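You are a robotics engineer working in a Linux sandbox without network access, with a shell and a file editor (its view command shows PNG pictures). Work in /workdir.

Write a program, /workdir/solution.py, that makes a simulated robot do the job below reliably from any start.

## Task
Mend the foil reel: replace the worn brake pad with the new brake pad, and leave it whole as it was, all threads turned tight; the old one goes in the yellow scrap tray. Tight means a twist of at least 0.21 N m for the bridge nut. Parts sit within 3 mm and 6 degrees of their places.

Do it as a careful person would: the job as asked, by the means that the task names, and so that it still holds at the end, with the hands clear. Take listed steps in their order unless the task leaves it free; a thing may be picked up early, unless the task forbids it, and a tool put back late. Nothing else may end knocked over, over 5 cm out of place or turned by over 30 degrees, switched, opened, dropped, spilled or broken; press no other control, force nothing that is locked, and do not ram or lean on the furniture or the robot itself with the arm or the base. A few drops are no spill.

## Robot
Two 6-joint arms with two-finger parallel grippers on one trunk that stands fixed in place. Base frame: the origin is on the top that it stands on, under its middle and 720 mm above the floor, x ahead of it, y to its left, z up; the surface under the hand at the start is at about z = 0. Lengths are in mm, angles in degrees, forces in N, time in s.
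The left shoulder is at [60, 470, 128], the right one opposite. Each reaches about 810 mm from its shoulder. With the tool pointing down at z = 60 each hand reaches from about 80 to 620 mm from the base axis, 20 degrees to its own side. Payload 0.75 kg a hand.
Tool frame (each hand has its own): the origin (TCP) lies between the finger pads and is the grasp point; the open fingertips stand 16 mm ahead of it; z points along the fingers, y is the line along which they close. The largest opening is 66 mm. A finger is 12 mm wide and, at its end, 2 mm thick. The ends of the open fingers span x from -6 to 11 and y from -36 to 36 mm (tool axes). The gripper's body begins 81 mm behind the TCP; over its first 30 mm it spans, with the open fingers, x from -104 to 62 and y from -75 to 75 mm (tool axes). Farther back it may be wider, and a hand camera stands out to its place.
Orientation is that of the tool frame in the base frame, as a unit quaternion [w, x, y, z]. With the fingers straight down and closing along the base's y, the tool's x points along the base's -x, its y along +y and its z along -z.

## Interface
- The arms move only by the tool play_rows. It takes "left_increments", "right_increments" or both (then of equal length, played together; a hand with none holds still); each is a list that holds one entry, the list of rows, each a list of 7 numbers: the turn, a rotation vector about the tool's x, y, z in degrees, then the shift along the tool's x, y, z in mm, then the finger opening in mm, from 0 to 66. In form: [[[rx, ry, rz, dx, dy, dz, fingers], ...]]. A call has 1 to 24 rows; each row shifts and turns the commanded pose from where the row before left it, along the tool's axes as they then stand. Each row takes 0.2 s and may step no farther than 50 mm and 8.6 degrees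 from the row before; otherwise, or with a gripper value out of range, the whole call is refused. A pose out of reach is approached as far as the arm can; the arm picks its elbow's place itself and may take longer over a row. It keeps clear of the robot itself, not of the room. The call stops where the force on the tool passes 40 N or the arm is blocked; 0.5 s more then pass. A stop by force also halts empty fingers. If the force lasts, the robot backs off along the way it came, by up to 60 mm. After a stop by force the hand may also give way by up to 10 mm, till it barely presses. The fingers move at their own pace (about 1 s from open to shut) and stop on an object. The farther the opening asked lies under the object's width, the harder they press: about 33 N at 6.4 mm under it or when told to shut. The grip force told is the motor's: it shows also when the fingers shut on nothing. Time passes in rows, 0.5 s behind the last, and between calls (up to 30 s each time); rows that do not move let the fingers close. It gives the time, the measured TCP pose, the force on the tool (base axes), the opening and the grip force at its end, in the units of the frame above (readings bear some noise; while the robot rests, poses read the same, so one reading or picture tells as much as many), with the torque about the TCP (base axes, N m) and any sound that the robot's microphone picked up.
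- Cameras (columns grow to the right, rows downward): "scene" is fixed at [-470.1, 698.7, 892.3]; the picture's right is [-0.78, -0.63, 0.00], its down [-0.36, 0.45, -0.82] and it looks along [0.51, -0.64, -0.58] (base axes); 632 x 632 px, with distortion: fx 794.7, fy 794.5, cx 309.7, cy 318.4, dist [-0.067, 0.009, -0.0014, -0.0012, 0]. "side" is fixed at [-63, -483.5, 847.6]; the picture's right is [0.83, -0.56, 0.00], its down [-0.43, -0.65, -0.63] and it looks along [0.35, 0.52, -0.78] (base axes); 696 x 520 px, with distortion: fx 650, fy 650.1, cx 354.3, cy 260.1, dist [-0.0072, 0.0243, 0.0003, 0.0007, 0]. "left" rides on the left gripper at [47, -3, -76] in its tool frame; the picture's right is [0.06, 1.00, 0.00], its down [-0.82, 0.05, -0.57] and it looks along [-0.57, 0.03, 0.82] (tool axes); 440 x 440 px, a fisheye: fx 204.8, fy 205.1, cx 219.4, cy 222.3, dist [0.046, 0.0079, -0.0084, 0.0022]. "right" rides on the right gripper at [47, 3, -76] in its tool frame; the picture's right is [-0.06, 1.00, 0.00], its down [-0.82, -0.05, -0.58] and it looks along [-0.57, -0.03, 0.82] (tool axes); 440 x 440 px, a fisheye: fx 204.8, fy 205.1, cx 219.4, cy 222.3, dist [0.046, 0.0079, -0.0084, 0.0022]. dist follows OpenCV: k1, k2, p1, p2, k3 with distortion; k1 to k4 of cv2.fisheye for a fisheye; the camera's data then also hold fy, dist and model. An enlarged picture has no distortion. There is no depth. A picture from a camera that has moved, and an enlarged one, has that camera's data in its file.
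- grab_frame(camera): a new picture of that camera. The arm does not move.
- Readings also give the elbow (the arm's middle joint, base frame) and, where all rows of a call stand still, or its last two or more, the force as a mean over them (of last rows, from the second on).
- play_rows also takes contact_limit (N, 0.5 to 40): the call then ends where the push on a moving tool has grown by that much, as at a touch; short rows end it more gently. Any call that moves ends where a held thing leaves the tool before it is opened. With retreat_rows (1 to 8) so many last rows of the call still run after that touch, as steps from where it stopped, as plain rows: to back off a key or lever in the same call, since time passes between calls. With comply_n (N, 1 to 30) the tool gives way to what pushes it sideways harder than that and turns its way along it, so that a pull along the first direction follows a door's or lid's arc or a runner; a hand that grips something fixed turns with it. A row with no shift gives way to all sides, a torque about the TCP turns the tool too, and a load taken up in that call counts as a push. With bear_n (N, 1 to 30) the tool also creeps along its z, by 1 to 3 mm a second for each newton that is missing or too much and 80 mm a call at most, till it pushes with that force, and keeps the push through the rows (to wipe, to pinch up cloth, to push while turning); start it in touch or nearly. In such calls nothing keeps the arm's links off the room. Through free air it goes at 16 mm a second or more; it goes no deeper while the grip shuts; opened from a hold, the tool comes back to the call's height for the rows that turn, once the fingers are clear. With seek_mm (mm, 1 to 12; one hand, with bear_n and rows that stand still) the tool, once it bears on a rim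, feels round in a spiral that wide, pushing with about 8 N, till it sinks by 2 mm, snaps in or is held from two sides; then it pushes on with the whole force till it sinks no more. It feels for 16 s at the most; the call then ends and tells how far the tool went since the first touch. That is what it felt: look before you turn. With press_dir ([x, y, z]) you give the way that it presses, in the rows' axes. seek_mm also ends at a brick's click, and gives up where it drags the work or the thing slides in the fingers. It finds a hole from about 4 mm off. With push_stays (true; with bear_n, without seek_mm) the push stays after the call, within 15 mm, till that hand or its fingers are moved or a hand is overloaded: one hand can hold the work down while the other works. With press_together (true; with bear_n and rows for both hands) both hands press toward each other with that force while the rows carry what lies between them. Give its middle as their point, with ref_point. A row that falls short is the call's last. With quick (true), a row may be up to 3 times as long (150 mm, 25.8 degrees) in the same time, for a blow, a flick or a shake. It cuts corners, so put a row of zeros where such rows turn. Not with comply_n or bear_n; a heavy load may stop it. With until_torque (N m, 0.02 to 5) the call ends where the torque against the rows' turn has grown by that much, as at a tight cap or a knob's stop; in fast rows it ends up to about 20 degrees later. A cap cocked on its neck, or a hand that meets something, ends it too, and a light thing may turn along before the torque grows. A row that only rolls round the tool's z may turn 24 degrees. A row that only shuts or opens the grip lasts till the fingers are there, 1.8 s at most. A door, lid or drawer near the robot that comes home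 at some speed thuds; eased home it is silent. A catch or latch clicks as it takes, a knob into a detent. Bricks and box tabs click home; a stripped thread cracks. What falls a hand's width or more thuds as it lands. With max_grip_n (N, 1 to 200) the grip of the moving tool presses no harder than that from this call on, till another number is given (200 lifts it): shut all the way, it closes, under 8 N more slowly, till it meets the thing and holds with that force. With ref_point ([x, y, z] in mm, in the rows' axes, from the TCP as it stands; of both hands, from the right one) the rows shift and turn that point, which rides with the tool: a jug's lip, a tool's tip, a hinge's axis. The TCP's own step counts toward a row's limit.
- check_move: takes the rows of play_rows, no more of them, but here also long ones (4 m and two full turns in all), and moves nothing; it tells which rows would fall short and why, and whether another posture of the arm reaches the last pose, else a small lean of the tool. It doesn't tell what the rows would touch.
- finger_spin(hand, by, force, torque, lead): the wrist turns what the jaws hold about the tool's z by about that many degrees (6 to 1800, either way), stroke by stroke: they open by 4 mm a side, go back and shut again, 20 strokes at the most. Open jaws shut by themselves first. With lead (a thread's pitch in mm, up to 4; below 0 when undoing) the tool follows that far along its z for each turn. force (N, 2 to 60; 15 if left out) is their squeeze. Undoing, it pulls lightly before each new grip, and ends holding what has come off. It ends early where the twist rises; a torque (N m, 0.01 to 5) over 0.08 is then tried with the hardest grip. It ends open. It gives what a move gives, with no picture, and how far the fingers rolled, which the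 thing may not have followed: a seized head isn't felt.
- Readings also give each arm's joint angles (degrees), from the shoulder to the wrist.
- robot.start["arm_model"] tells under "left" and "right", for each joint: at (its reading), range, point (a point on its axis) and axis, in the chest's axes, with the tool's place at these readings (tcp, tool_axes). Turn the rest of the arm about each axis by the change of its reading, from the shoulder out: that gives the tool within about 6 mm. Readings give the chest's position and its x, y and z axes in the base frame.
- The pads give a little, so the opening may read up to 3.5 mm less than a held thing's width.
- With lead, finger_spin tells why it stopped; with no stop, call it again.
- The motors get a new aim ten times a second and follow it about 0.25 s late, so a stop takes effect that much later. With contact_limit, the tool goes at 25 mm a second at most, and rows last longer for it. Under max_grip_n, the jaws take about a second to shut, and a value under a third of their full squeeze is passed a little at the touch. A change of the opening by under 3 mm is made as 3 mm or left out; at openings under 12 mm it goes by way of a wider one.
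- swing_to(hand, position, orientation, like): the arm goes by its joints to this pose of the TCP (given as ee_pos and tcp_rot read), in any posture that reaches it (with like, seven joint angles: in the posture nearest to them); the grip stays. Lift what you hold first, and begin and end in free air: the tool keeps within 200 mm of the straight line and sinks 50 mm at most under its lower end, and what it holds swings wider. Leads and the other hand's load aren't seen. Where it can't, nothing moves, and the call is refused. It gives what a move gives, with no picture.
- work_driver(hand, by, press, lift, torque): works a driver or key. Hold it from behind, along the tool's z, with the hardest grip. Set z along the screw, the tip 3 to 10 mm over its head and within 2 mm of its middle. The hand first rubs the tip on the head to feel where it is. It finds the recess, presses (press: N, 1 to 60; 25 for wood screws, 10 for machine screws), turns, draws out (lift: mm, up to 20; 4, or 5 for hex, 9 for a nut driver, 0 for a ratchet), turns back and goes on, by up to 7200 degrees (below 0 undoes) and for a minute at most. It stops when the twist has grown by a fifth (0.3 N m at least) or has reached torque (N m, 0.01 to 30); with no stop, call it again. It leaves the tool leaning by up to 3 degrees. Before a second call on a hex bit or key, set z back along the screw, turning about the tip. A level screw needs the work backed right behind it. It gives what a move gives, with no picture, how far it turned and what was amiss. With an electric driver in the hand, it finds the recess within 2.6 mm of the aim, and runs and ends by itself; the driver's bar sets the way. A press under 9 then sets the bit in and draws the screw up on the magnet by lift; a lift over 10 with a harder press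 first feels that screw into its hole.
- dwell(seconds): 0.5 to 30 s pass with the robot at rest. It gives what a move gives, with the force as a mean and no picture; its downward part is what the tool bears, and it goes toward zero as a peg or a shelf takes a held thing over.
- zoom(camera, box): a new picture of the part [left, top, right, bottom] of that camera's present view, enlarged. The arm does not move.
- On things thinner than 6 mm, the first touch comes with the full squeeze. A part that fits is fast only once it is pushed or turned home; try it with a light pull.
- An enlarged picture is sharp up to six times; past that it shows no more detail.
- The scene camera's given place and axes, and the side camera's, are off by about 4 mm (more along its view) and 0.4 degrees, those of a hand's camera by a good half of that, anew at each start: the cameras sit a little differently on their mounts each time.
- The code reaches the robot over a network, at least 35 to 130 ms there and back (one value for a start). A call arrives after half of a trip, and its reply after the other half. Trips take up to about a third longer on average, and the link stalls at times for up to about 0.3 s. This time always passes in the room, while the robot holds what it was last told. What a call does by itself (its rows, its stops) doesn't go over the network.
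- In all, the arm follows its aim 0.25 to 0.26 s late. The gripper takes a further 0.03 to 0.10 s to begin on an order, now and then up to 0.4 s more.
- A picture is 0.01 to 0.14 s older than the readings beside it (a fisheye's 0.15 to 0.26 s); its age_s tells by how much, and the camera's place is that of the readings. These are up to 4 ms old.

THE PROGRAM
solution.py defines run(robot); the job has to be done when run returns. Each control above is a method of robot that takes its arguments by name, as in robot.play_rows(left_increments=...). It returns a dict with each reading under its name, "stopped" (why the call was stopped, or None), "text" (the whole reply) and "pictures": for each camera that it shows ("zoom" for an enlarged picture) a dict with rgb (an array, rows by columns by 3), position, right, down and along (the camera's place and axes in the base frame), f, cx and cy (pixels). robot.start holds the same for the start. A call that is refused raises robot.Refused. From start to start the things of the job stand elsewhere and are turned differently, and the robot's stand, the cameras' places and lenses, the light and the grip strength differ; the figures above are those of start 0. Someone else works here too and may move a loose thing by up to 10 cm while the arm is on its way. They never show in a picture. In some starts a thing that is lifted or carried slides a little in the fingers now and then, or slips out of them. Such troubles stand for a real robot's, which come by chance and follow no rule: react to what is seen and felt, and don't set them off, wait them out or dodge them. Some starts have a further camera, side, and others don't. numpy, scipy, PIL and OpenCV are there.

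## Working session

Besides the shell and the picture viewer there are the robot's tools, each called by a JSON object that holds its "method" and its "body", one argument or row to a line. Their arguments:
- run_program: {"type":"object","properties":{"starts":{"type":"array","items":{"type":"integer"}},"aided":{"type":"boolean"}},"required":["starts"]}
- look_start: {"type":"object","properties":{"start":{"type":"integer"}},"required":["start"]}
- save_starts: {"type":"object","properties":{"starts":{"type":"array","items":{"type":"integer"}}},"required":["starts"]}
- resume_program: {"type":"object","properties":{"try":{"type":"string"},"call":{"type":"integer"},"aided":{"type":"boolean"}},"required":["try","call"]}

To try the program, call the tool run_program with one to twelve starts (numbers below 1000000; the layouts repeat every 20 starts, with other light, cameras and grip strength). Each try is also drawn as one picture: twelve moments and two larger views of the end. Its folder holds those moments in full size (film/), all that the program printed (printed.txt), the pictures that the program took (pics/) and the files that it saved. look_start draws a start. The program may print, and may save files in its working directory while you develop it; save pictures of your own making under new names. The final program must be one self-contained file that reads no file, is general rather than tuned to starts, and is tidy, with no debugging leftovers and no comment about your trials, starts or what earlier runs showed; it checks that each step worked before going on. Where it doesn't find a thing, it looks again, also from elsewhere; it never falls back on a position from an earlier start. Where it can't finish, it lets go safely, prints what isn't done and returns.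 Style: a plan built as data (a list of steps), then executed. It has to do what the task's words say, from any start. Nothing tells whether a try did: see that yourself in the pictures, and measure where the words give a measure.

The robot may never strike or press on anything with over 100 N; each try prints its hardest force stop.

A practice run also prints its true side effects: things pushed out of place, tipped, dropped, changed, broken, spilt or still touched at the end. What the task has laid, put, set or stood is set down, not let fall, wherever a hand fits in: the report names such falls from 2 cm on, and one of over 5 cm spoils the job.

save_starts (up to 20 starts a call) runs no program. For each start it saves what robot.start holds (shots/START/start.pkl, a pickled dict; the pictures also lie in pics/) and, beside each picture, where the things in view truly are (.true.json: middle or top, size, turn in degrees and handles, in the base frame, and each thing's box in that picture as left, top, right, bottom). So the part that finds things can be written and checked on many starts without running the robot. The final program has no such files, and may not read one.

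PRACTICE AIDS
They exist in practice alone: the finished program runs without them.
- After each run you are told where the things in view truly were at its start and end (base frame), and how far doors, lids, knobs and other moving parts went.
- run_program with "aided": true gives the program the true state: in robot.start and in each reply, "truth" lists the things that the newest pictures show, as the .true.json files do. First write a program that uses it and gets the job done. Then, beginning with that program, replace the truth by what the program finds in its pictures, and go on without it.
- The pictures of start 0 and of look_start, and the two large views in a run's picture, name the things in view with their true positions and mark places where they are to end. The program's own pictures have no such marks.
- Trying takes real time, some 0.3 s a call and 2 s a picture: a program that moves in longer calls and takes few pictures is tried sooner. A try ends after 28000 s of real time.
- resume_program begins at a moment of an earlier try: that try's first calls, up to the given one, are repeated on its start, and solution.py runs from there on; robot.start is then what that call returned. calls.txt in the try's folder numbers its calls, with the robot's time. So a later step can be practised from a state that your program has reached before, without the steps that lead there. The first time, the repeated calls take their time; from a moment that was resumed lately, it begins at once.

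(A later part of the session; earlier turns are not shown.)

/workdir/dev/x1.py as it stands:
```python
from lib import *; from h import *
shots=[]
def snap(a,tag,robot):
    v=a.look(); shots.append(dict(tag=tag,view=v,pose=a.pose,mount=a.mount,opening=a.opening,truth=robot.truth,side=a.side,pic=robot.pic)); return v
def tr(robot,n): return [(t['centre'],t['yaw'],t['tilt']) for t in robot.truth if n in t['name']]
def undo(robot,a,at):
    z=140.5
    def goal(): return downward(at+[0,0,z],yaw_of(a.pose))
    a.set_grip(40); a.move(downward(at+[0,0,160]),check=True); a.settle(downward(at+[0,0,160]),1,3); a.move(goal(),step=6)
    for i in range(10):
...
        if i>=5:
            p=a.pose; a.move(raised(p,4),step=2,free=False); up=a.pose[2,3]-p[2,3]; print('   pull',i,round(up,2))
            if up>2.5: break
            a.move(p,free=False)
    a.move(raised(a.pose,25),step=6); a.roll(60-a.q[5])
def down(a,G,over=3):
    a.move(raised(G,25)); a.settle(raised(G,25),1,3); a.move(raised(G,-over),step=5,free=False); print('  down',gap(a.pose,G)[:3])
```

```bash
cd /workdir; ls; ls dev dev/src runs; wc -l dev/src/*.py dev/*.py; cat solution.py
```

```text
dev
lay.py
pics
runs
shots
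solution.py
start0
dev:
__pycache__
ba.py
build.py
cal1.pkl
cal1.py
cal2.pkl
cal2.py
cal3.py
cal4.py
fing.py
fing2.py
fing3.py
h.py
k0.py
lib.py
m0.py
mounts.pkl
plot.py
src
tri.py
v0.py
x1.py

dev/src:
a_geo.py
b_see.py
c_models.py
d_arm.py

runs:
002_start1
003_start1
004_start1
005_start10
005_start2
005_start4
005_start9
006_start1
006_start6
006_start8
006_start9
007_start11
007_start14
007_start2
007_start7
008_start2
008_start7
009_start2
010_start3
010_start6
011_start6
012_start6
013_start6
014_start6
015_start6
016_start6
  135 dev/src/a_geo.py
  173 dev/src/b_see.py
   51 dev/src/c_models.py
  215 dev/src/d_arm.py
   32 dev/ba.py
    3 dev/build.py
   25 dev/cal1.py
   12 dev/cal2.py
   16 dev/cal3.py
   55 dev/cal4.py
   13 dev/fing.py
   41 dev/fing2.py
   51 dev/fing3.py
   45 dev/h.py
   60 dev/k0.py
  574 dev/lib.py
   42 dev/m0.py
   15 dev/plot.py
   38 dev/tri.py
  154 dev/v0.py
   19 dev/x1.py
 1769 total
import sys,re; sys.path.insert(0,'/workdir/dev')
from x1 import *
def run(robot):
    robot=Tap(robot); A,W=load(robot,'/workdir/runs/015_start6/ck_nuts.pkl'); c=W[:3,3]
    for a,spot in ((A['left'],(140,220)),):
        undo(robot,a,c+[0,80*a.sign,0]); snap(a,'nut held',robot)
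        a.move(downward([*spot,175])); down(a,downward([*spot,18.5])); a.set_grip(45); snap(a,'nut down',robot)
        a.move(downward([*spot,60]),step=10); snap(a,'nut table',robot); a.move(downward([200,330*a.sign,200])); snap(a,'nut far',robot); print(tr(robot,'nut'))
    save(robot,'nuts',(A,W))
    a=A['right']; S=stand_shape(); a.set_grip(50)
    G=downward(c+[0,0,129],90); a.move(raised(G,50),check=True); f=a.learn(snap(a,'bar on',robot),S,W,FINE); a.settle(raised(G,30)); a.move(G,step=6); a.settle(G,.8,3); snap(a,'bar open',robot)
    a.set_grip(20); print('bar grip',a.opening,gap(a.pose,G)); a.move(raised(G,25),step=3); print('bar up',gap(a.pose,raised(G,25)),a.reply['right_force']); snap(a,'bar held',robot); print(tr(robot,'bar'))
    a.move(raised(G,40),downward([350,-300,170],90)); snap(a,'bar held2',robot); down(a,downward([350,-300,17.5],90)); a.set_grip(50); a.move(downward([350,-300,70],90),step=10); snap(a,'bar table',robot);print(tr(robot,'bar'))
    a.move(downward([350,-300,180],90)); snap(a,'bar far',robot)
    for yaw in (0,90): a.move(downward(c+[0,0,160],yaw)); f=a.learn(snap(a,'stack',robot),S,W,FINE); print(f.support); robot.zoom(camera='right',box=[160,90,280,210])
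    save(robot,'bar',(A,W))
    pickle.dump(shots,open('shots.pkl','wb')); montage([draw(s['view'],[],1) for s in shots],4,'m.png')
```

```bash
cd /workdir; cat dev/src/a_geo.py dev/src/b_see.py
```

```text
import time

import cv2
import numpy as np
from scipy.spatial import ConvexHull
from scipy.spatial.transform import Rotation


class Trouble(Exception):
    """A step did not work out."""


# ---------------------------------------------------------------- geometry (mm, degrees)

def rot(v):
    return cv2.Rodrigues(np.radians(np.asarray(v, float)))[0]


def rotvec(R):
    return Rotation.from_matrix(R).as_rotvec(degrees=True)


def frame(p=(0, 0, 0), turn=(0, 0, 0)):
    T = np.eye(4)
    T[:3, :3], T[:3, 3] = rot(turn), p
    return T


def twist(v):
    return frame(v[:3], v[3:])


def untwist(T):
    return np.r_[T[:3, 3], rotvec(T[:3, :3])]


def inv(T):
    M = np.eye(4)
    M[:3, :3], M[:3, 3] = T[:3, :3].T, -T[:3, :3].T @ T[:3, 3]
    return M


def apply(T, P):
    return np.asarray(P, float) @ T[:3, :3].T + T[:3, 3]


def unit(v):
    return v / (np.linalg.norm(v, axis=-1, keepdims=True) + 1e-12)


def gap(goal, T):
    """Shift and turn, in the outer axes, that lead from T to goal."""
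    return np.r_[goal[:3, 3] - T[:3, 3], rotvec(goal[:3, :3] @ T[:3, :3].T)]


def shifted(T, shift, turn=(0, 0, 0)):
    M = T.copy()
    M[:3, :3] = rot(turn) @ T[:3, :3]
    M[:3, 3] += shift
    return M


def raised(T, dz):
    return shifted(T, (0, 0, dz))


def between(A, B, step, turn_step):
    """Poses along the straight way from A (left out) to B."""
    d = gap(B, A)
    n = int(max(1, np.ceil(np.linalg.norm(d[:3]) / step), np.ceil(np.linalg.norm(d[3:]) / turn_step)))
    return [shifted(A, d[:3] * k / n, d[3:] * k / n) for k in range(1, n + 1)]


def downward(p, yaw=0, pitch=0):
    """Tool pose with the fingers down, turned about the vertical and leant about the closing line."""
    return frame(p, (0, 0, yaw)) @ np.diag([-1., 1, -1, 1]) @ frame(turn=(0, pitch, 0))


def yaw_of(T):
    return np.degrees(np.arctan2(-T[0, 1], T[1, 1]))


def tilt_of(T):
    return np.degrees(np.arccos(np.clip(T[2, 2], -1, 1)))


def spread(*sigmas):
    return np.diag(np.square(np.array(sigmas, float)))


def carry_over(T):
    """Matrix that takes a small twist in T's own axes to the same motion in the outer axes."""
    A = np.kron(np.eye(2), T[:3, :3])
    A[:3, 3:] = np.radians(np.cross(T[:3, 3], T[:3, :3].T).T)
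    return A


def ring(x, y, r, z, n):
    a = (np.arange(n) + .5) * 2 * np.pi / n
    return np.c_[x + r * np.cos(a), y + r * np.sin(a), np.full(n, float(z))]


# A solid is a convex body, given by the rows (normal, offset) of its bounding planes.

def hull(P):
    return np.unique(ConvexHull(P).equations.round(6), axis=0)


def box(low, high):
    return np.vstack([np.c_[np.eye(3), -np.array(high, float)], np.c_[-np.eye(3), np.array(low, float)]])


def cylinder(x, y, r, z0, z1):
    n = ring(0, 0, 1, 0, 16)
    return np.vstack([np.c_[n, -r - n[:, 0] * x - n[:, 1] * y], [0, 0, 1, -z1], [0, 0, -1, z0]])


def moved(solids, T):
    M = inv(T)
    return [E @ M for E in solids]


def hidden(eye, P, solids, shrink=.5):
    """Which of the points P lie behind a solid, seen from eye."""
    out = np.zeros(len(P), bool)
    for E in solids:
        a, b = E[:, :3] @ eye + E[:, 3] + shrink, (P - eye) @ E[:, :3].T
        t = -a / np.where(np.abs(b) < 1e-9, 1e-9, b)
        out |= np.where(b < 0, t, 0).max(1) < np.minimum(np.where(b >= 0, t, 1).min(1), 1)
    return out


def clearance(P, solids):
    """Least distance of the points P from the solids; below zero inside."""
    return min((P @ E[:, :3].T + E[:, 3]).max(1).min() for E in solids)


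# ---------------------------------------------------------------- pictures and edge fitting

# What a thing has more of than its surroundings, as weights on red, green and blue.
TONES = {'blue': (-.5, -.5, 1), 'unblue': (.5, .5, -1), 'red': (1, -1, 0), 'warm': (1, 0, -1),
         'green': (-.5, 1, -.5), 'yellow': (.5, .5, -1), 'light': (.33, .34, .33),
         'dark': (-.33, -.34, -.33), 'any': (0, 0, 0)}


class View:
    """A picture with its lens and place, balanced so that grey things are grey."""

    def __init__(self, picture):
        self.f = np.array([picture['f'], picture.get('fy', picture['f'])])
        self.c = np.array([picture['cx'], picture['cy']])
        self.model, self.dist = picture.get('model'), picture.get('dist')
        axes = np.array([picture['right'], picture['down'], picture['along']]).T
        self.pose = frame(picture['position'], rotvec(axes))
        rgb = picture['rgb'].astype(np.float32)
        px = rgb[::3, ::3].reshape(-1, 3)
        px = px[(px.min(1) > 60) & (px.max(1) < 240)]
        gain = np.ones(3)
        for tolerance in (.35, .15, .08):
            q = px * gain
            grey = q[np.ptp(q, axis=1) < tolerance * q.mean(1)]
            if len(grey) > 50:
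                gain = gain / np.median(grey / grey.mean(1, keepdims=True), axis=0)
        self.rgb = (rgb * gain).astype(np.float32)
        self.blinds = []  # solids, in the camera's axes, that hide things

    def project(self, X):
        if self.model == 'fisheye':
            r = np.hypot(X[..., 0], X[..., 1]) + 1e-9
            t, k = np.arctan2(r, X[..., 2]), self.dist
            q = np.minimum(t, 1.5) ** 2
            xy = X[..., :2] * (t * (1 + q * (k[0] + q * (k[1] + q * (k[2] + q * k[3])))) / r)[..., None]
        else:
            xy = X[..., :2] / np.maximum(X[..., 2:], 1e-3)
            if self.model == 'radial':
                k1, k2, p1, p2, k3 = self.dist
                x, y = xy[..., 0], xy[..., 1]
                q = np.minimum(x * x + y * y, 1)
                g = 1 + q * (k1 + q * (k2 + q * k3))
                xy = np.stack([x * g + 2 * p1 * x * y + p2 * (q + 2 * x * x),
                               y * g + p1 * (q + 2 * y * y) + 2 * p2 * x * y], -1)
        return xy * self.f + self.c

    def pixels(self, P):
        return self.project(apply(inv(self.pose), P))

    def inside(self, uv, margin=3):
        h, w = self.rgb.shape[:2]
        ok = (uv > margin).all(-1) & (uv < np.array([w, h]) - 1 - margin).all(-1)
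        if self.model == 'fisheye':
            ok &= np.linalg.norm(uv - self.c, axis=-1) < 1.17 * self.f[0] - margin
        return ok

    def sample(self, uv):
        u = uv.astype(np.float32)
        return cv2.remap(self.rgb, u[..., 0], u[..., 1], cv2.INTER_LINEAR, borderMode=cv2.BORDER_REPLICATE)


class Shape:
    """The edges by which a thing is known, and the solids it is made of."""

    def __init__(self):
        self.marks, self.walls, self.solids = [], [], []

    def add(self, P, along, inward, tone):
        self.marks.append(np.hstack([P] + [np.broadcast_to(v, P.shape) for v in (along, inward, TONES[tone])]))
        return self

    def rim(self, r, z, tone, hole=False, at=(0, 0)):
        P = ring(*at, r, z, int(10 + 2 * r))
        out = unit(P - [*at, z])
        return self.add(P, np.cross([0, 0, 1], out), out if hole else -out, tone)

    def line(self, a, b, inward, tone, step=3):
        a, b = np.array(a, float), np.array(b, float)
        n = max(2, int(np.linalg.norm(b - a) / step))
        return self.add(a + np.outer((np.arange(n) + .5) / n, b - a), unit(b - a), np.array(inward, float), tone)

    def rectangle(self, x0, x1, y, z, tone, step=3, corner=2):
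        C = np.array([(x0, -y, z), (x1, -y, z), (x1, y, z), (x0, y, z)], float)
        for a, b in zip(C, np.roll(C, -1, 0)):
            t = unit(b - a)
            self.line(a + corner * t, b - corner * t, np.cross([0, 0, 1], t), tone, step)
        return self

    def drum(self, r, z0, z1, tone=None, at=(0, 0)):
        self.solids.append(cylinder(*at, r, z0, z1))
        if tone:
            self.walls.append((np.array(at), r, z0, z1, tone))
        return self

    def edges(self, eye):
        """All edge points, with the outlines that the round walls show toward eye."""
        outline = Shape()
        for at, r, z0, z1, tone in self.walls:
            d = eye[:2] - at
            if np.linalg.norm(d) > 1.2 * r:
                for side in (-1, 1):
                    a = np.arctan2(d[1], d[0]) + side * np.arccos(r / np.linalg.norm(d))
                    n = np.array([np.cos(a), np.sin(a), 0])
                    outline.line(r * n + [*at, z0], r * n + [*at, z1], -n, tone)
        return np.vstack(self.marks + outline.marks)


def find_edges(view, shape, T, reach):
    """For each visible edge point of shape (at T in the camera's axes), the likeliest steps across it."""
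    eye = inv(T)[:3, 3]
    E = shape.edges(eye)
    X = apply(T, E[:, :3])
    uv = view.project(X)
    ok = view.inside(uv) & (X[:, 2] > 5)
    ok[ok] = ~hidden(eye, E[ok, :3], shape.solids)
    ok[ok] = ~hidden(np.zeros(3), X[ok], view.blinds, -1)
    E, X, uv = E[ok], X[ok], uv[ok]
    if len(E) < 6:
        return None
    along = view.project(X + .1 * E[:, 3:6] @ T[:3, :3].T) - uv
    weight, along = np.clip(15 * np.linalg.norm(along, axis=1), .3, 1), unit(along)
    normal = np.c_[-along[:, 1], along[:, 0]]
    inward = view.project(X + .1 * E[:, 6:9] @ T[:3, :3].T) - uv
    normal *= np.sign(np.sum(normal * inward, 1) + 1e-9)[:, None]
    k = np.arange(-reach - 1.5, reach + 1.6, .5)
    at = uv[:, None] + k[None, :, None] * normal[:, None]
    profile = sum(view.sample(at + j * along[:, None]) for j in (-1, 0, 1)) / 3
    change, level = profile[:, 4:] - profile[:, :-4], (profile[:, 4:] + profile[:, :-4]).mean(2) / 2 + 25
    step = np.einsum('nkc,nc->nk', change, E[:, 9:])
    free = ~E[:, 9:].any(1)
    step[free] = np.linalg.norm(change[free], axis=2) * .58
    step *= view.inside(at[:, 2:-2], 1)
    a, b, c = step[:, :-2], step[:, 1:-1], step[:, 2:]
    contrast = np.maximum(b, 0) / level[:, 1:-1]
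    strength = ((b > a) & (b >= c)) * contrast ** 2 / (contrast ** 2 + .12 ** 2)
    offset = k[3:-3] + .25 * (a - c) / np.minimum(a - 2 * b + c, -1e-6)
    best = np.argsort(-strength, axis=1)[:, :5]
    strength = np.take_along_axis(strength, best, 1)
    return E[:, :3], uv, normal, weight, strength, np.take_along_axis(offset, best, 1) * (strength > 0)


WIDE, NEAR, FINE = ((30, 16), (16, 7), (7, 2.5), (3, .9)), ((12, 5), (5, 2), (3, .9)), ((5, 2), (3, .9))


class Fit:
    """The pose that lays a shape's edges best on a picture, from a guess and its covariance."""

    def __init__(self, view, shape, guess, doubt, passes=NEAR):
        start = T = inv(view.pose) @ guess
        prior = np.linalg.inv(doubt)
        self.pose, self.knowledge, self.support, self.count = guess, np.zeros((6, 6)), 0., 0
        for reach, width in passes:
            found = find_edges(view, shape, T, reach)
            if found is None:
                return
            P, uv0, normal, weight, strength, offset = found
            for sigma in np.geomspace(width, max(.6, width / 3), 6):
                X = apply(T, P)
                uv = view.project(X)
                G = np.stack([np.sum((view.project(X + .01 * a) - uv) * normal, 1) * 100 for a in T[:3, :3].T], 1)
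                J = np.c_[G, np.radians(np.cross(P, G))]
                miss = offset - np.sum((uv - uv0) * normal, 1)[:, None]
                match = strength * np.exp(-.5 * (miss / sigma) ** 2)
                match /= match.sum(1, keepdims=True) + .15
                w = weight / (3 * sigma ** 2)
                H = (J.T * (match.sum(1) * w)) @ J
                pull = J.T @ ((match * miss).sum(1) * w) - prior @ untwist(inv(start) @ T)
                T = T @ twist(np.linalg.solve(H + prior, pull))
        self.pose, self.knowledge, self.count = view.pose @ T, H, len(P)
        self.support = np.average(match.sum(1), weights=weight)
        self.points, self.matches = P, match.sum(1)
```

```bash
cd /workdir; cat dev/src/c_models.py dev/src/d_arm.py; cat dev/h.py dev/x1.py dev/build.py
```

```text
# ---------------------------------------------------------------- the hand and the things

MOUNTS = {'left': twist([46.891, -2.791, -75.288, -28.084, -26.437, 83.679]),
          'right': twist([46.853, 2.216, -75.648, -26.884, -28.538, 90.251])}
FULL_OPEN = 66


def finger_edges(opening):
    shape = Shape()
    A, B, inner, outer = np.array([[8.6, .13, 16.55], [-1.4, -.08, 15.95], [-24.6, 6.5, -48.4], [15.1, 19.1, -19.4]])
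    for side in (-1, 1):
        def on(p):
            return p * [1, side, 1] + [0, side * opening / 2, 0]
        shape.line(on(.85 * A + .15 * B), on(.85 * B + .15 * A), (0, side, 0), 'dark', 1)
        shape.line(on(.97 * B + .03 * inner), on(inner), (0, side, 0), 'dark', 2)
        shape.line(on(.97 * A + .03 * outer + [0, .5, 0]), on(.8 * outer + .2 * A), (-1, 0, 0), 'dark', 2)
    return shape


BLADE = np.array([[8.6, 0, 16.5], [-1.4, 0, 16], [8.6, 1.5, 16.5], [-1.4, 1.5, 16], [-28, 7.5, -56], [-28, 27.5, -56],
                  [19, 6, -38], [19, 27.5, -38], [19, 7.5, -70], [19, 27.5, -70], [-20, 8, -70], [-20, 27.5, -70]])
KNUCKLE = np.array([[x, y, z] for y in (7, 27.5) for x, z in ((18, -36), (26, -42), (28, -50), (24, -57), (10, -50))])


def finger_solids(opening):
    return [hull(P * [1, side, 1] + [0, side * opening / 2, 0]) for side in (-1, 1) for P in (BLADE, KNUCKLE)] + [
        box((-25, -75, -100), (22, 75, -71))]


def stand_shape():
    """What stays of the reel when all loose parts are off: plate, label, bolts, rollers, posts, spindle."""
    shape = Shape().rectangle(-50.3, 50.3, 108.5, 7.5, 'blue').rectangle(-46.3, -32.7, 26.4, 8, 'light', 2.5, 1)
    shape.solids.append(box((-50.3, -108.5, -1), (50.3, 108.5, 7.5)))
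    for side in (-1, 1):
        for x in (-39.3, 39.3):
            shape.rim(5.4, 10, 'unblue', at=(x, side * 97.4))
        shape.drum(6.8, 30, 83.6, 'light', (37.9, side * 66.1)).rim(6.8, 83.6, 'light', at=(37.9, side * 66.1))
        shape.drum(7, 10, 112, 'any', (0, side * 80))
    return shape.drum(23, 7, 18)


def whole_reel():
    shape = stand_shape()
    for side in (-1, 1):
        at = (0, side * 80)
        shape.drum(13.5, 122, 135, at=at).rim(13.5, 135, 'dark', at=at).rim(13.5, 122, 'dark', at=at)
    shape.rectangle(-15, 15, 95, 122, 'any', 4).rim(5.7, 122, 'light', True)
    shape.solids.append(box((-15, -95, 112), (15, 95, 122)))
    return shape.drum(27, 32, 82).drum(29, 27, 32).drum(29, 82, 86).rim(29.4, 85.2, 'red')


# ---------------------------------------------------------------- an arm that learns its own errors

class Chain:
    """Kinematics of one arm by its joint readings."""

    def __init__(self, model, chest):
        self.used = [i for i, axis in enumerate(model['axis']) if np.linalg.norm(axis) > .5]
        self.q0 = np.array(model['at'])[self.used]
        self.limits = np.array(model['range'])[self.used]
        self.axes = unit(np.array(model['axis'])[self.used]) @ chest[:3, :3].T
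        self.points = apply(chest, np.array(model['point'])[self.used])
        self.tool = chest @ frame(model['tcp'], rotvec(np.array(model['tool_axes']).T))

    def forward(self, q):
        """The tool's pose, its Jacobian and a point on each joint's axis."""
        T, M, axes, points = np.eye(4), np.eye(4), np.empty((6, 3)), np.empty((6, 3))
        for j, (axis, point) in enumerate(zip(self.axes, self.points)):
            axes[j], points[j] = T[:3, :3] @ axis, T[:3, :3] @ point + T[:3, 3]
            M[:3, :3] = rot(axis * (q[j] - self.q0[j]))
            M[:3, 3] = point - M[:3, :3] @ point
            T = T @ M
        T = T @ self.tool
        return T, np.vstack([np.radians(np.cross(axes, T[:3, 3] - points)).T, axes.T]), points

    def inverse(self, goal, q):
        """Joint angles near q that give the pose, or None."""
        for _ in range(25):
            T, J, _ = self.forward(q)
            miss = gap(goal, T)
            if np.abs(miss).max() < .005:
                return q
            d = np.linalg.solve(J.T @ J + 1e-4 * np.eye(6), J.T @ miss)
            q = q + d * min(1, 25 / np.abs(d).max())
        return None


class Arm:
    """Poses are true ones. The errors of the readings are learnt from pictures of the reel:
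    an offset for each joint, a misplaced foot, and a rest at the tool that fades as the arm moves on."""

    SLACK = np.array([.27, .62, .35, .05, .08, .4])   # how far a joint's aim must lead before the joint follows
    TRIFLE = np.array([.07, .08, .15, 0, 0, .2])      # joint errors not worth turning back for
    WAIST_STOP = 76.                                  # farther in, the arm meets the robot's body
    REST = spread(.6, .6, .6, .2, .2, .2)

    def __init__(self, robot, side):
        self.robot, self.side, self.sign = robot, side, 1 if side == 'left' else -1
        start = robot.start
        chest = frame(start['chest position'], rotvec(np.array(start['chest axes']).T))
        self.chain = Chain(start['arm_model'][side], chest)
        self.mount = MOUNTS[side]
        self.errors = np.zeros(18)
        self.doubt = spread(1.5, 1, 1.5, 3.5, 3.5, 3.5, 6, 6, 3, 1, .5, .5, .6, .6, .6, .2, .2, .2)
        self.grip, self.q = FULL_OPEN, None
        self.read(start)
        self.aim, self.trail = self.q.copy(), np.zeros(6)

    # -- where the arm is

    def read(self, reply):
        self.reply = reply
        w, x, y, z = reply[self.side + '_tcp_rot']
        told = frame(reply[self.side + '_ee_pos'], Rotation.from_quat([x, y, z, w]).as_rotvec(degrees=True))
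        self.opening = reply[self.side + '_opening']
        self.take_place(told, np.array(reply[self.side + '_joint angles'])[self.chain.used])

    def take_place(self, told, near):
        q = self.chain.inverse(told, near)
        q = near if q is None else q
        if self.q is not None:
            way = gap(told, self.chain.forward(self.q)[0])
            keep = np.exp(-np.linalg.norm(way[:3]) / 150 - np.linalg.norm(way[3:]) / 60)
            fade = np.r_[np.ones(12), np.full(6, keep)]
            self.errors, self.doubt = self.errors * fade, self.doubt * np.outer(fade, fade)
            self.doubt[12:, 12:] += (1 - keep ** 2) * self.REST
        self.q = q

    def pose_at(self, q):
        return twist(self.errors[6:12]) @ self.chain.forward(q + self.errors[:6])[0] @ twist(self.errors[12:])

    @property
    def pose(self):
        return self.pose_at(self.q)

    def joints_for(self, goal, near):
        """The readings at which the tool truly stands at goal, or None if it can't."""
        q = self.chain.inverse(inv(twist(self.errors[6:12])) @ goal @ inv(twist(self.errors[12:])),
                               near + self.errors[:6])
        if q is None:
            return None
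        q = q - self.errors[:6]
        low, high = self.chain.limits.T
        fits = (q > low + [3, 3, 12, 3, 3, 3]).all() and (q < high - 3).all() and q[0] < self.WAIST_STOP
        return q if fits else None

    # -- looking

    def look(self):
        time.sleep(.25)  # the picture is older than the readings
        view = View(self.robot.grab_frame(camera=self.side)['pictures'][self.side])
        self.take_place(view.pose @ inv(MOUNTS[self.side]), self.q)
        view.pose = self.pose @ self.mount
        view.blinds = moved(finger_solids(self.opening), inv(self.mount))
        return view

    def find_mount(self, view):
        """The camera's place on the hand, from the fingers in its picture."""
        view.pose, view.blinds = MOUNTS[self.side], []
        to_tool = carry_over(view.pose)
        fit = Fit(view, finger_edges(self.opening), np.eye(4), to_tool @ spread(2.5, 2.5, 2.5, .2, .2, .2) @ to_tool.T,
                  ((16, 8), (8, 3), (3, .9)))
        return inv(fit.pose) @ view.pose, fit.support

    def sensitivity(self, place):
        """How a thing that truly stands at place seems to move, in its own axes, with each error."""
        T, J, _ = self.chain.forward(self.q + self.errors[:6])
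        about_tool = carry_over(frame(T[:3, 3])) @ J
        return -carry_over(inv(place)) @ np.hstack([about_tool, np.eye(6), carry_over(T)])

    def learn(self, view, shape, place, passes):
        """Fit a shape whose place is known, and learn from where it seems to be."""
        A = self.sensitivity(place)
        on_camera = carry_over(inv(place) @ view.pose)
        doubt = A @ self.doubt @ A.T + on_camera @ spread(.15, .15, .25, .05, .05, .05) @ on_camera.T
        fit = Fit(view, shape, place, doubt, passes)
        if fit.support > .35 and fit.count > 30:
            gain = self.doubt @ A.T @ np.linalg.inv(doubt)
            self.errors = self.errors + gain @ untwist(inv(place) @ fit.pose)
            self.doubt = self.doubt - gain @ (doubt - np.linalg.inv(np.linalg.inv(doubt) + fit.knowledge)) @ gain.T
            fit.seen = inv(view.pose) @ fit.pose
            view.pose = self.pose @ self.mount
        return fit

    # -- moving

    def rows_to(self, aims):
        rows, T = [], self.chain.forward(self.aim)[0]
        for aim in aims:
            for step in between(T, self.chain.forward(aim)[0], 45, 8):
                d = untwist(inv(T) @ step)
                rows.append([*map(float, d[3:]), *map(float, d[:3]), float(self.grip)])
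                T = step
        return rows

    def play(self, rows, aim, free, **options):
        """Play rows that end at the joint aim. In free air, learn by how much the joints trail their aim."""
        for i in range(0, len(rows), 24):
            self.read(self.robot.play_rows(**{self.side + '_increments': [rows[i:i + 24]]}, **options))
            if self.reply['stopped'] or 'short' in self.reply['text']:
                self.aim = self.q + self.trail
                return False
        self.aim = aim
        if free:
            self.trail = np.clip(self.trail, aim - self.q - self.SLACK, aim - self.q + self.SLACK)
        return True

    def run_joints(self, path, free=True, check=False, **options):
        """Lead the joints through the angles in path, taking up their slack at each turning back."""
        aims, q = [], self.q
        slack = np.clip(self.aim - self.q - self.trail, -self.SLACK, self.SLACK)
        for goal in path:
            wanted = np.sign(goal - q) * self.SLACK
            goes = (np.abs(goal - q) > self.TRIFLE) | (np.abs(wanted - slack) < .15)
            q, slack = np.where(goes, goal, q), np.where(goes, wanted, slack)
            aims.append(q + self.trail + slack)
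        rows = self.rows_to(aims)
        if check and 'short' in self.robot.check_move(**{self.side + '_increments': [rows[:24]]})['text']:
            raise Trouble(f'the {self.side} arm has no free way')
        return self.play(rows, aims[-1], free, **options)

    def joint_path(self, goals, step, turn_step, start=None):
        path, q = [], self.q if start is None else start
        T = self.pose_at(q)
        for goal in goals:
            for pose in between(T, goal, step, turn_step):
                q = self.joints_for(pose, q)
                if q is None:
                    return None
                path.append(q)
            T = goal
        return path

    def move(self, *goals, step=30, turn_step=7, **options):
        path = self.joint_path(goals, step, turn_step)
        if path is None:
            raise Trouble(f'the {self.side} arm cannot reach {goals[-1][:3, 3].round()}')
        return self.run_joints(path, **options)

    def settle(self, goal, tolerance=.6, tries=8):
        """Nudge the tool till it rests at goal; gives the miss that is left."""
        weights = np.array([1, 1, .5, 1, 1, 1])
        for attempt in range(tries + 1):
            miss = gap(goal, self.pose) * weights
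            size = max(np.linalg.norm(miss[:3]), np.linalg.norm(miss[3:]) * .8)
            if size < tolerance or attempt == tries:
                return size
            J = self.chain.forward(self.q + self.errors[:6])[1] * weights[:, None]
            d = np.linalg.solve(J.T @ J + .05 * np.eye(6), J.T @ miss)
            taken_up = np.abs(np.sign(d) * self.SLACK - (self.aim - self.q - self.trail)) < .15
            J = J * ((np.abs(d) > self.TRIFLE) | taken_up)
            self.run_joints([self.q + .9 * np.linalg.solve(J.T @ J + .05 * np.eye(6), J.T @ miss)])

    def set_grip(self, opening, **options):
        self.grip = opening
        self.play([[0, 0, 0, 0, 0, 0, float(opening)]], self.aim, False, **options)

    def roll(self, angle, rise=0, pace=24, **options):
        """Turn the last joint alone by angle, while the hand rises."""
        n = int(np.ceil(abs(angle) / pace))
        T, J, _ = self.chain.forward(self.aim)
        turn = angle * np.sign(J[3:, 5] @ T[:3, 2])
        aim = self.chain.inverse(T @ frame((0, 0, -rise), (0, 0, turn)), self.aim + [0, 0, 0, 0, 0, angle])
        return self.play([[0, 0, float(turn / n), 0, 0, float(-rise / n), float(self.grip)]] * n, aim, False, **options)
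# development harness: call counting, logging, checkpoints
import sys,pickle,os,time,json
import numpy as np,cv2
np.set_printoptions(precision=2,suppress=True,linewidth=200)
class Tap:
    def __init__(s,robot,n=0): s._r=robot; s.n=n; s.start=robot.start; s.Refused=robot.Refused; s.pic=None; s.truth=robot.start.get('truth'); s.f=open('tap.txt','w')
    def __getattr__(s,k):
        if k.startswith('_'): raise AttributeError(k)
        def call(**a):
            try: r=getattr(s._r,k)(**a)
            except s._r.Refused as e:
                s.n+=1; s.f.write(f'== {s.n} {k} REFUSED {e}\n'); raise
            s.n+=1
            s.f.write(f'== {s.n} {k} { {x:(y if not x.endswith("increments") else len(y[0])) for x,y in a.items()} } stopped={r["stopped"]}\n{r["text"]}\n'); s.f.flush()
            if r.get('truth'): s.truth=r['truth']
            if r.get('pictures'): s.pic=list(r['pictures'].values())[0]
            return r
        return call
class P(pickle.Pickler):
    def persistent_id(s,o): return 'robot' if isinstance(o,Tap) else None
def save(tap,name,obj):
    with open(f'ck_{name}.pkl','wb') as f: P(f).dump((tap.n,obj))
    print('CHECKPOINT',name,'call',tap.n)
def load(tap,path):
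    class U(pickle.Unpickler):
        def persistent_load(s,i): return tap
    n,obj=U(open(path,'rb')).load()
    if tap is not None: tap.n=n
    return obj
def draw(view,fits,k=2,raw=None):
    from lib import apply
    im=cv2.resize(np.clip(view.rgb,0,255).astype(np.uint8),None,fx=k,fy=k,interpolation=cv2.INTER_CUBIC)
    for f in fits:
        if f is None or not f.count: continue
        uv=view.project(apply(f.seen,f.points)) if hasattr(f,'seen') else view.pixels(apply(f.pose,f.points))
        for u,p in zip(uv,f.matches):
            cv2.circle(im,tuple(int(x) for x in ((u+.5)*k-.5)*8),6,(0,255,0) if p>.5 else (255,0,255),-1,cv2.LINE_AA,3)
    return im
def montage(ims,cols,name):
    ims=list(ims); H=max(i.shape[0] for i in ims); W=max(i.shape[1] for i in ims)
    ims=[cv2.copyMakeBorder(i,0,H-i.shape[0],0,W-i.shape[1],0) for i in ims]
    while len(ims)%cols: ims.append(np.zeros_like(ims[0]))
    cv2.imwrite(name,np.vstack([np.hstack(ims[i:i+cols]) for i in range(0,len(ims),cols)])[:,:,::-1])
def brief(r,h):
    return f"t={r['time_s']} stop={r['stopped']} F={r[h+'_force']} T={r[h+'_ft_torque']} open={r[h+'_opening']} gf={r[h+'_gripper_force']} q={r[h+'_joint angles']} "+' | '.join(l for l in r['text'].split('\n') if not l.startswith(('left_','right_','time_s','chest')) and 'joints allow' not in l)
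from lib import *; from h import *
shots=[]
def snap(a,tag,robot):
    v=a.look(); shots.append(dict(tag=tag,view=v,pose=a.pose,mount=a.mount,opening=a.opening,truth=robot.truth,side=a.side,pic=robot.pic)); return v
def tr(robot,n): return [(t['centre'],t['yaw'],t['tilt']) for t in robot.truth if n in t['name']]
def undo(robot,a,at):
    z=140.5
    def goal(): return downward(at+[0,0,z],yaw_of(a.pose))
    a.set_grip(40); a.move(downward(at+[0,0,160]),check=True); a.settle(downward(at+[0,0,160]),1,3); a.move(goal(),step=6)
    for i in range(10):
        a.set_grip(40); a.roll(-165*a.sign-a.q[5]); a.settle(goal(),1.2,2)
        a.set_grip(20,max_grip_n=200); a.roll(330*a.sign,1.1); z=min(z+1.1,147.5)
        if i>=5:
            p=a.pose; a.move(raised(p,4),step=2,free=False); up=a.pose[2,3]-p[2,3]; print('   pull',i,round(up,2))
            if up>2.5: break
            a.move(p,free=False)
    a.move(raised(a.pose,25),step=6); a.roll(60-a.q[5])
def down(a,G,over=3):
    a.move(raised(G,25)); a.settle(raised(G,25),1,3); a.move(raised(G,-over),step=5,free=False); print('  down',gap(a.pose,G)[:3])
import glob,sys
src=''.join(open(f).read() for f in sorted(glob.glob('/workdir/dev/src/*.py')))
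open('/workdir/dev/lib.py','w').write(src)
```

```bash
cd /workdir; grep -v "^right_\|^chest\|^left_elbow\|^left_tcp_rot" runs/016_start6/tap.txt | cut -c1-260 | head -150
```

```text
== 196 play_rows {'left_increments': 1} stopped=None
time_s: 267.9
left_ee_pos: [177.5, 328.3, 198.2]
left_force: [-0.4, -0.8, -3.4]
left_mean force: [-0.83, -1.01, -3.77]
left_ft_torque: [-0.06, -0.03, 0.07]
left_opening: 39.9
left_gripper_force: 0.1
left_joint angles: [47.3, -31.9, 0.0, 125.1, 2.9, 89.1, 53.9]
left joints allow a turn about the tool's z of: [220.0, -120.0]
stops so far: 5, the hardest at 54 N
== 197 check_move {'left_increments': 9} stopped=None
every row is in reach
== 198 play_rows {'left_increments': 9} stopped=None
time_s: 270.4
left_ee_pos: [220.7, 78.4, 154.6]
left_force: [-3.1, 6.8, -3.0]
left_ft_torque: [-0.07, 0.05, -0.07]
left_opening: 39.9
left_gripper_force: 0.1
left_joint angles: [66.5, 15.4, 0.0, 83.7, 2.5, 83.7, 72.6]
left joints allow a turn about the tool's z of: [240.0, -100.0]
stops so far: 5, the hardest at 54 N
== 199 play_rows {'left_increments': 1} stopped=None
time_s: 271.3
left_ee_pos: [227.4, 75.8, 154.4]
left_force: [3.8, -8.9, 0.2]
left_ft_torque: [0.03, 0.07, 0.09]
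left_opening: 39.9
left_gripper_force: 0.0
left_joint angles: [66.5, 15.3, 0.0, 83.8, 1.1, 82.2, 68.0]
left joints allow a turn about the tool's z of: [240.0, -100.0]
stops so far: 5, the hardest at 54 N
== 200 play_rows {'left_increments': 1} stopped=None
time_s: 272.1
left_ee_pos: [228.6, 81.5, 159.3]
left_force: [3.5, -8.4, 2.2]
left_ft_torque: [0.04, 0.07, 0.08]
left_opening: 39.9
left_gripper_force: 0.0
left_joint angles: [66.1, 13.5, 0.0, 85.5, 1.0, 81.3, 66.1]
left joints allow a turn about the tool's z of: [240.0, -110.0]
stops so far: 5, the hardest at 54 N
== 201 play_rows {'left_increments': 4} stopped=None
time_s: 273.5
left_ee_pos: [228.5, 82.8, 139.7]
left_force: [-0.6, -0.3, 3.8]
left_ft_torque: [0.06, -0.03, 0.04]
left_opening: 39.9
left_gripper_force: 0.0
left_joint angles: [66.0, 13.9, 0.0, 88.7, 1.2, 77.5, 65.8]
left joints allow a turn about the tool's z of: [240.0, -110.0]
stops so far: 5, the hardest at 54 N
== 202 play_rows {'left_increments': 1} stopped=None
time_s: 274.4
left_ee_pos: [228.5, 82.9, 139.5]
left_force: [-0.5, -0.7, 2.7]
left_mean force: [-0.09, -1.08, 2.78]
left_ft_torque: [0.09, -0.06, 0.05]
left_opening: 39.9
left_gripper_force: 0.1
left_joint angles: [66.0, 13.9, 0.0, 88.7, 1.2, 77.5, 65.8]
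left joints allow a turn about the tool's z of: [240.0, -110.0]
stops so far: 5, the hardest at 54 N
== 203 play_rows {'left_increments': 10} stopped=None
time_s: 277.0
left_ee_pos: [260.9, 85.3, 137.6]
left_force: [16.8, -14.2, -6.0]
left_ft_torque: [0.37, -0.19, 0.84]
left_opening: 39.5
left_gripper_force: 0.0
left_joint angles: [62.7, 14.4, 0.0, 88.5, -0.7, 74.5, -163.0]
left joints allow a turn about the tool's z of: [10.0, -340.0]
stops so far: 5, the hardest at 54 N
== 204 play_rows {'left_increments': 1} stopped=None
time_s: 277.8
left_ee_pos: [260.1, 86.1, 137.8]
left_force: [20.3, -20.0, -2.8]
left_ft_torque: [0.08, -0.24, 0.33]
left_opening: 39.5
left_gripper_force: 0.1
left_joint angles: [62.7, 14.3, 0.0, 88.5, -0.7, 74.7, -160.7]
left joints allow a turn about the tool's z of: [10.0, -330.0]
stops so far: 5, the hardest at 54 N
== 205 play_rows {'left_increments': 1} stopped=None
time_s: 278.6
left_ee_pos: [259.7, 86.8, 138.0]
left_force: [28.5, -19.1, -16.7]
left_ft_torque: [-0.3, -0.73, 0.79]
left_opening: 39.2
left_gripper_force: 0.0
left_joint angles: [62.8, 14.3, 0.0, 88.5, -0.7, 74.9, -159.1]
left joints allow a turn about the tool's z of: [10.0, -330.0]
stops so far: 5, the hardest at 54 N
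== 206 play_rows {'left_increments': 1, 'max_grip_n': 200} stopped=stopped in row 1 (left hand): the force on the tool passed its limit at 48 N (the readings are from after the stop); the commanded pose is now the measured one
time_s: 279.5
left_ee_pos: [258.0, 84.2, 139.1]
left_force: [1.6, -3.2, 1.4]
left_mean force: [28.58, -18.59, -17.82]
left_ft_torque: [0.1, -0.03, -0.04]
left_opening: 34.6
left_gripper_force: 0.1
left_joint angles: [63.0, 14.3, 0.0, 88.2, -0.5, 74.9, -159.0]
left joints allow a turn about the tool's z of: [10.0, -330.0]
stops so far: 6, the hardest at 54 N
stopped in row 1 (left hand): the force on the tool passed its limit at 48 N (the readings are from after the stop); the commanded pose is now the measured one
== 207 play_rows {'left_increments': 14} stopped=None
time_s: 282.9
left_ee_pos: [259.3, 86.7, 139.2]
left_force: [-0.2, 1.0, 0.3]
left_ft_torque: [-0.09, -0.05, -0.05]
left_opening: 19.6
left_gripper_force: 0.0
left_joint angles: [62.8, 14.3, 0.0, 88.3, -0.6, 75.3, 170.4]
left joints allow a turn about the tool's z of: [340.0, 0.0]
stops so far: 6, the hardest at 54 N
== 208 play_rows {'left_increments': 1} stopped=None
time_s: 284.2
left_ee_pos: [267.2, 89.6, 139.6]
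left_force: [2.7, 4.0, -2.0]
left_mean force: [2.39, 3.31, -0.92]
left_ft_torque: [-0.08, -0.03, -0.09]
left_opening: 39.2
left_gripper_force: 0.0
left_joint angles: [61.9, 14.3, 0.0, 88.1, -1.2, 75.2, 170.8]
left joints allow a turn about the tool's z of: [340.0, 0.0]
stops so far: 6, the hardest at 54 N
== 209 play_rows {'left_increments': 14} stopped=None
time_s: 287.8
left_ee_pos: [258.1, 83.6, 142.1]
left_force: [0.7, -1.9, 0.5]
left_ft_torque: [0.04, -0.06, 0.09]
left_opening: 39.5
left_gripper_force: 0.0
left_joint angles: [63.1, 14.1, 0.0, 88.0, -0.6, 75.1, -163.9]
left joints allow a turn about the tool's z of: [10.0, -340.0]
stops so far: 6, the hardest at 54 N
== 210 play_rows {'left_increments': 1} stopped=None
time_s: 288.6
left_ee_pos: [256.9, 84.6, 142.1]
left_force: [14.9, -11.9, -1.8]
left_ft_torque: [-0.3, -0.25, 0.24]
left_opening: 39.2
left_gripper_force: 0.1
left_joint angles: [63.1, 14.1, 0.0, 88.0, -0.4, 75.5, -161.1]
left joints allow a turn about the tool's z of: [10.0, -330.0]
stops so far: 6, the hardest at 54 N
== 211 play_rows {'left_increments': 1} stopped=None
time_s: 289.5
left_ee_pos: [256.6, 84.7, 142.1]
```

```bash
cd /workdir; cat runs/015_start6/printed.txt | head -50; cat runs/016_start6/printed.txt | head -50; ls runs/016_start6 runs/015_start6
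```

```text
   pull 5 0.1
   pull 6 3.39
  down [-0.89 -0.81 16.83]
[([230.0, 80.0, 129.0], -90.0, 0), ([166.0, -345.0, 7.0], -166.0, 0)]
   pull 5 1.8
   pull 6 1.51
   pull 7 2.39
   pull 8 2.9
  down [-1.59  1.27 -0.75]
[([230.0, 80.0, 128.0], -115.0, 0), ([166.0, -345.0, 7.0], -166.0, 0)]
CHECKPOINT nuts call 195
bar grip 29.7 [-0.91  0.22  1.23 -0.05  0.24 -0.08]
bar up [ -1.09  -0.62 -17.93  -1.68   0.54  -0.1 ] [-2.2, -6.8, -25.1]
[([230.0, 0.0, 118.0], -90.0, 1)]
  down [ 0.69 -1.02 -0.03]
[([230.0, 0.0, 117.0], -90.0, 0)]
0.48166588695782375
0.48792361355395875
CHECKPOINT bar call 227
   pull 5 0.38
   pull 6 1.78
   pull 7 1.1
   pull 8 2.38
   pull 9 2.68
  down [20.25 -3.15 -0.86]
[([230.0, 80.0, 128.0], -111.0, 0), ([169.0, -345.0, 7.0], -165.0, 0)]
CHECKPOINT nuts call 285
bar grip 29.7 [-0.87 -0.4  -1.56  0.11  0.4   0.03]
bar up [ -0.78  -0.07 -24.11  -1.36   0.71   0.28] [-3.5, -7.8, -32.5]
[([230.0, 0.0, 119.0], -90.0, 2)]
  down [ 1.44 -0.17 -0.04]
[([230.0, 0.0, 117.0], -90.0, 0)]
0.45007188883875343
0.5132870801816916
CHECKPOINT bar call 317
runs/015_start6:
calls.txt
ck_bar.pkl
ck_nuts.pkl
film
film.png
m.png
pics
printed.txt
shots.pkl
solution.py
tap.txt

runs/016_start6:
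calls.txt
ck_bar.pkl
ck_nuts.pkl
film
film.png
m.png
pics
printed.txt
shots.pkl
solution.py
tap.txt
```

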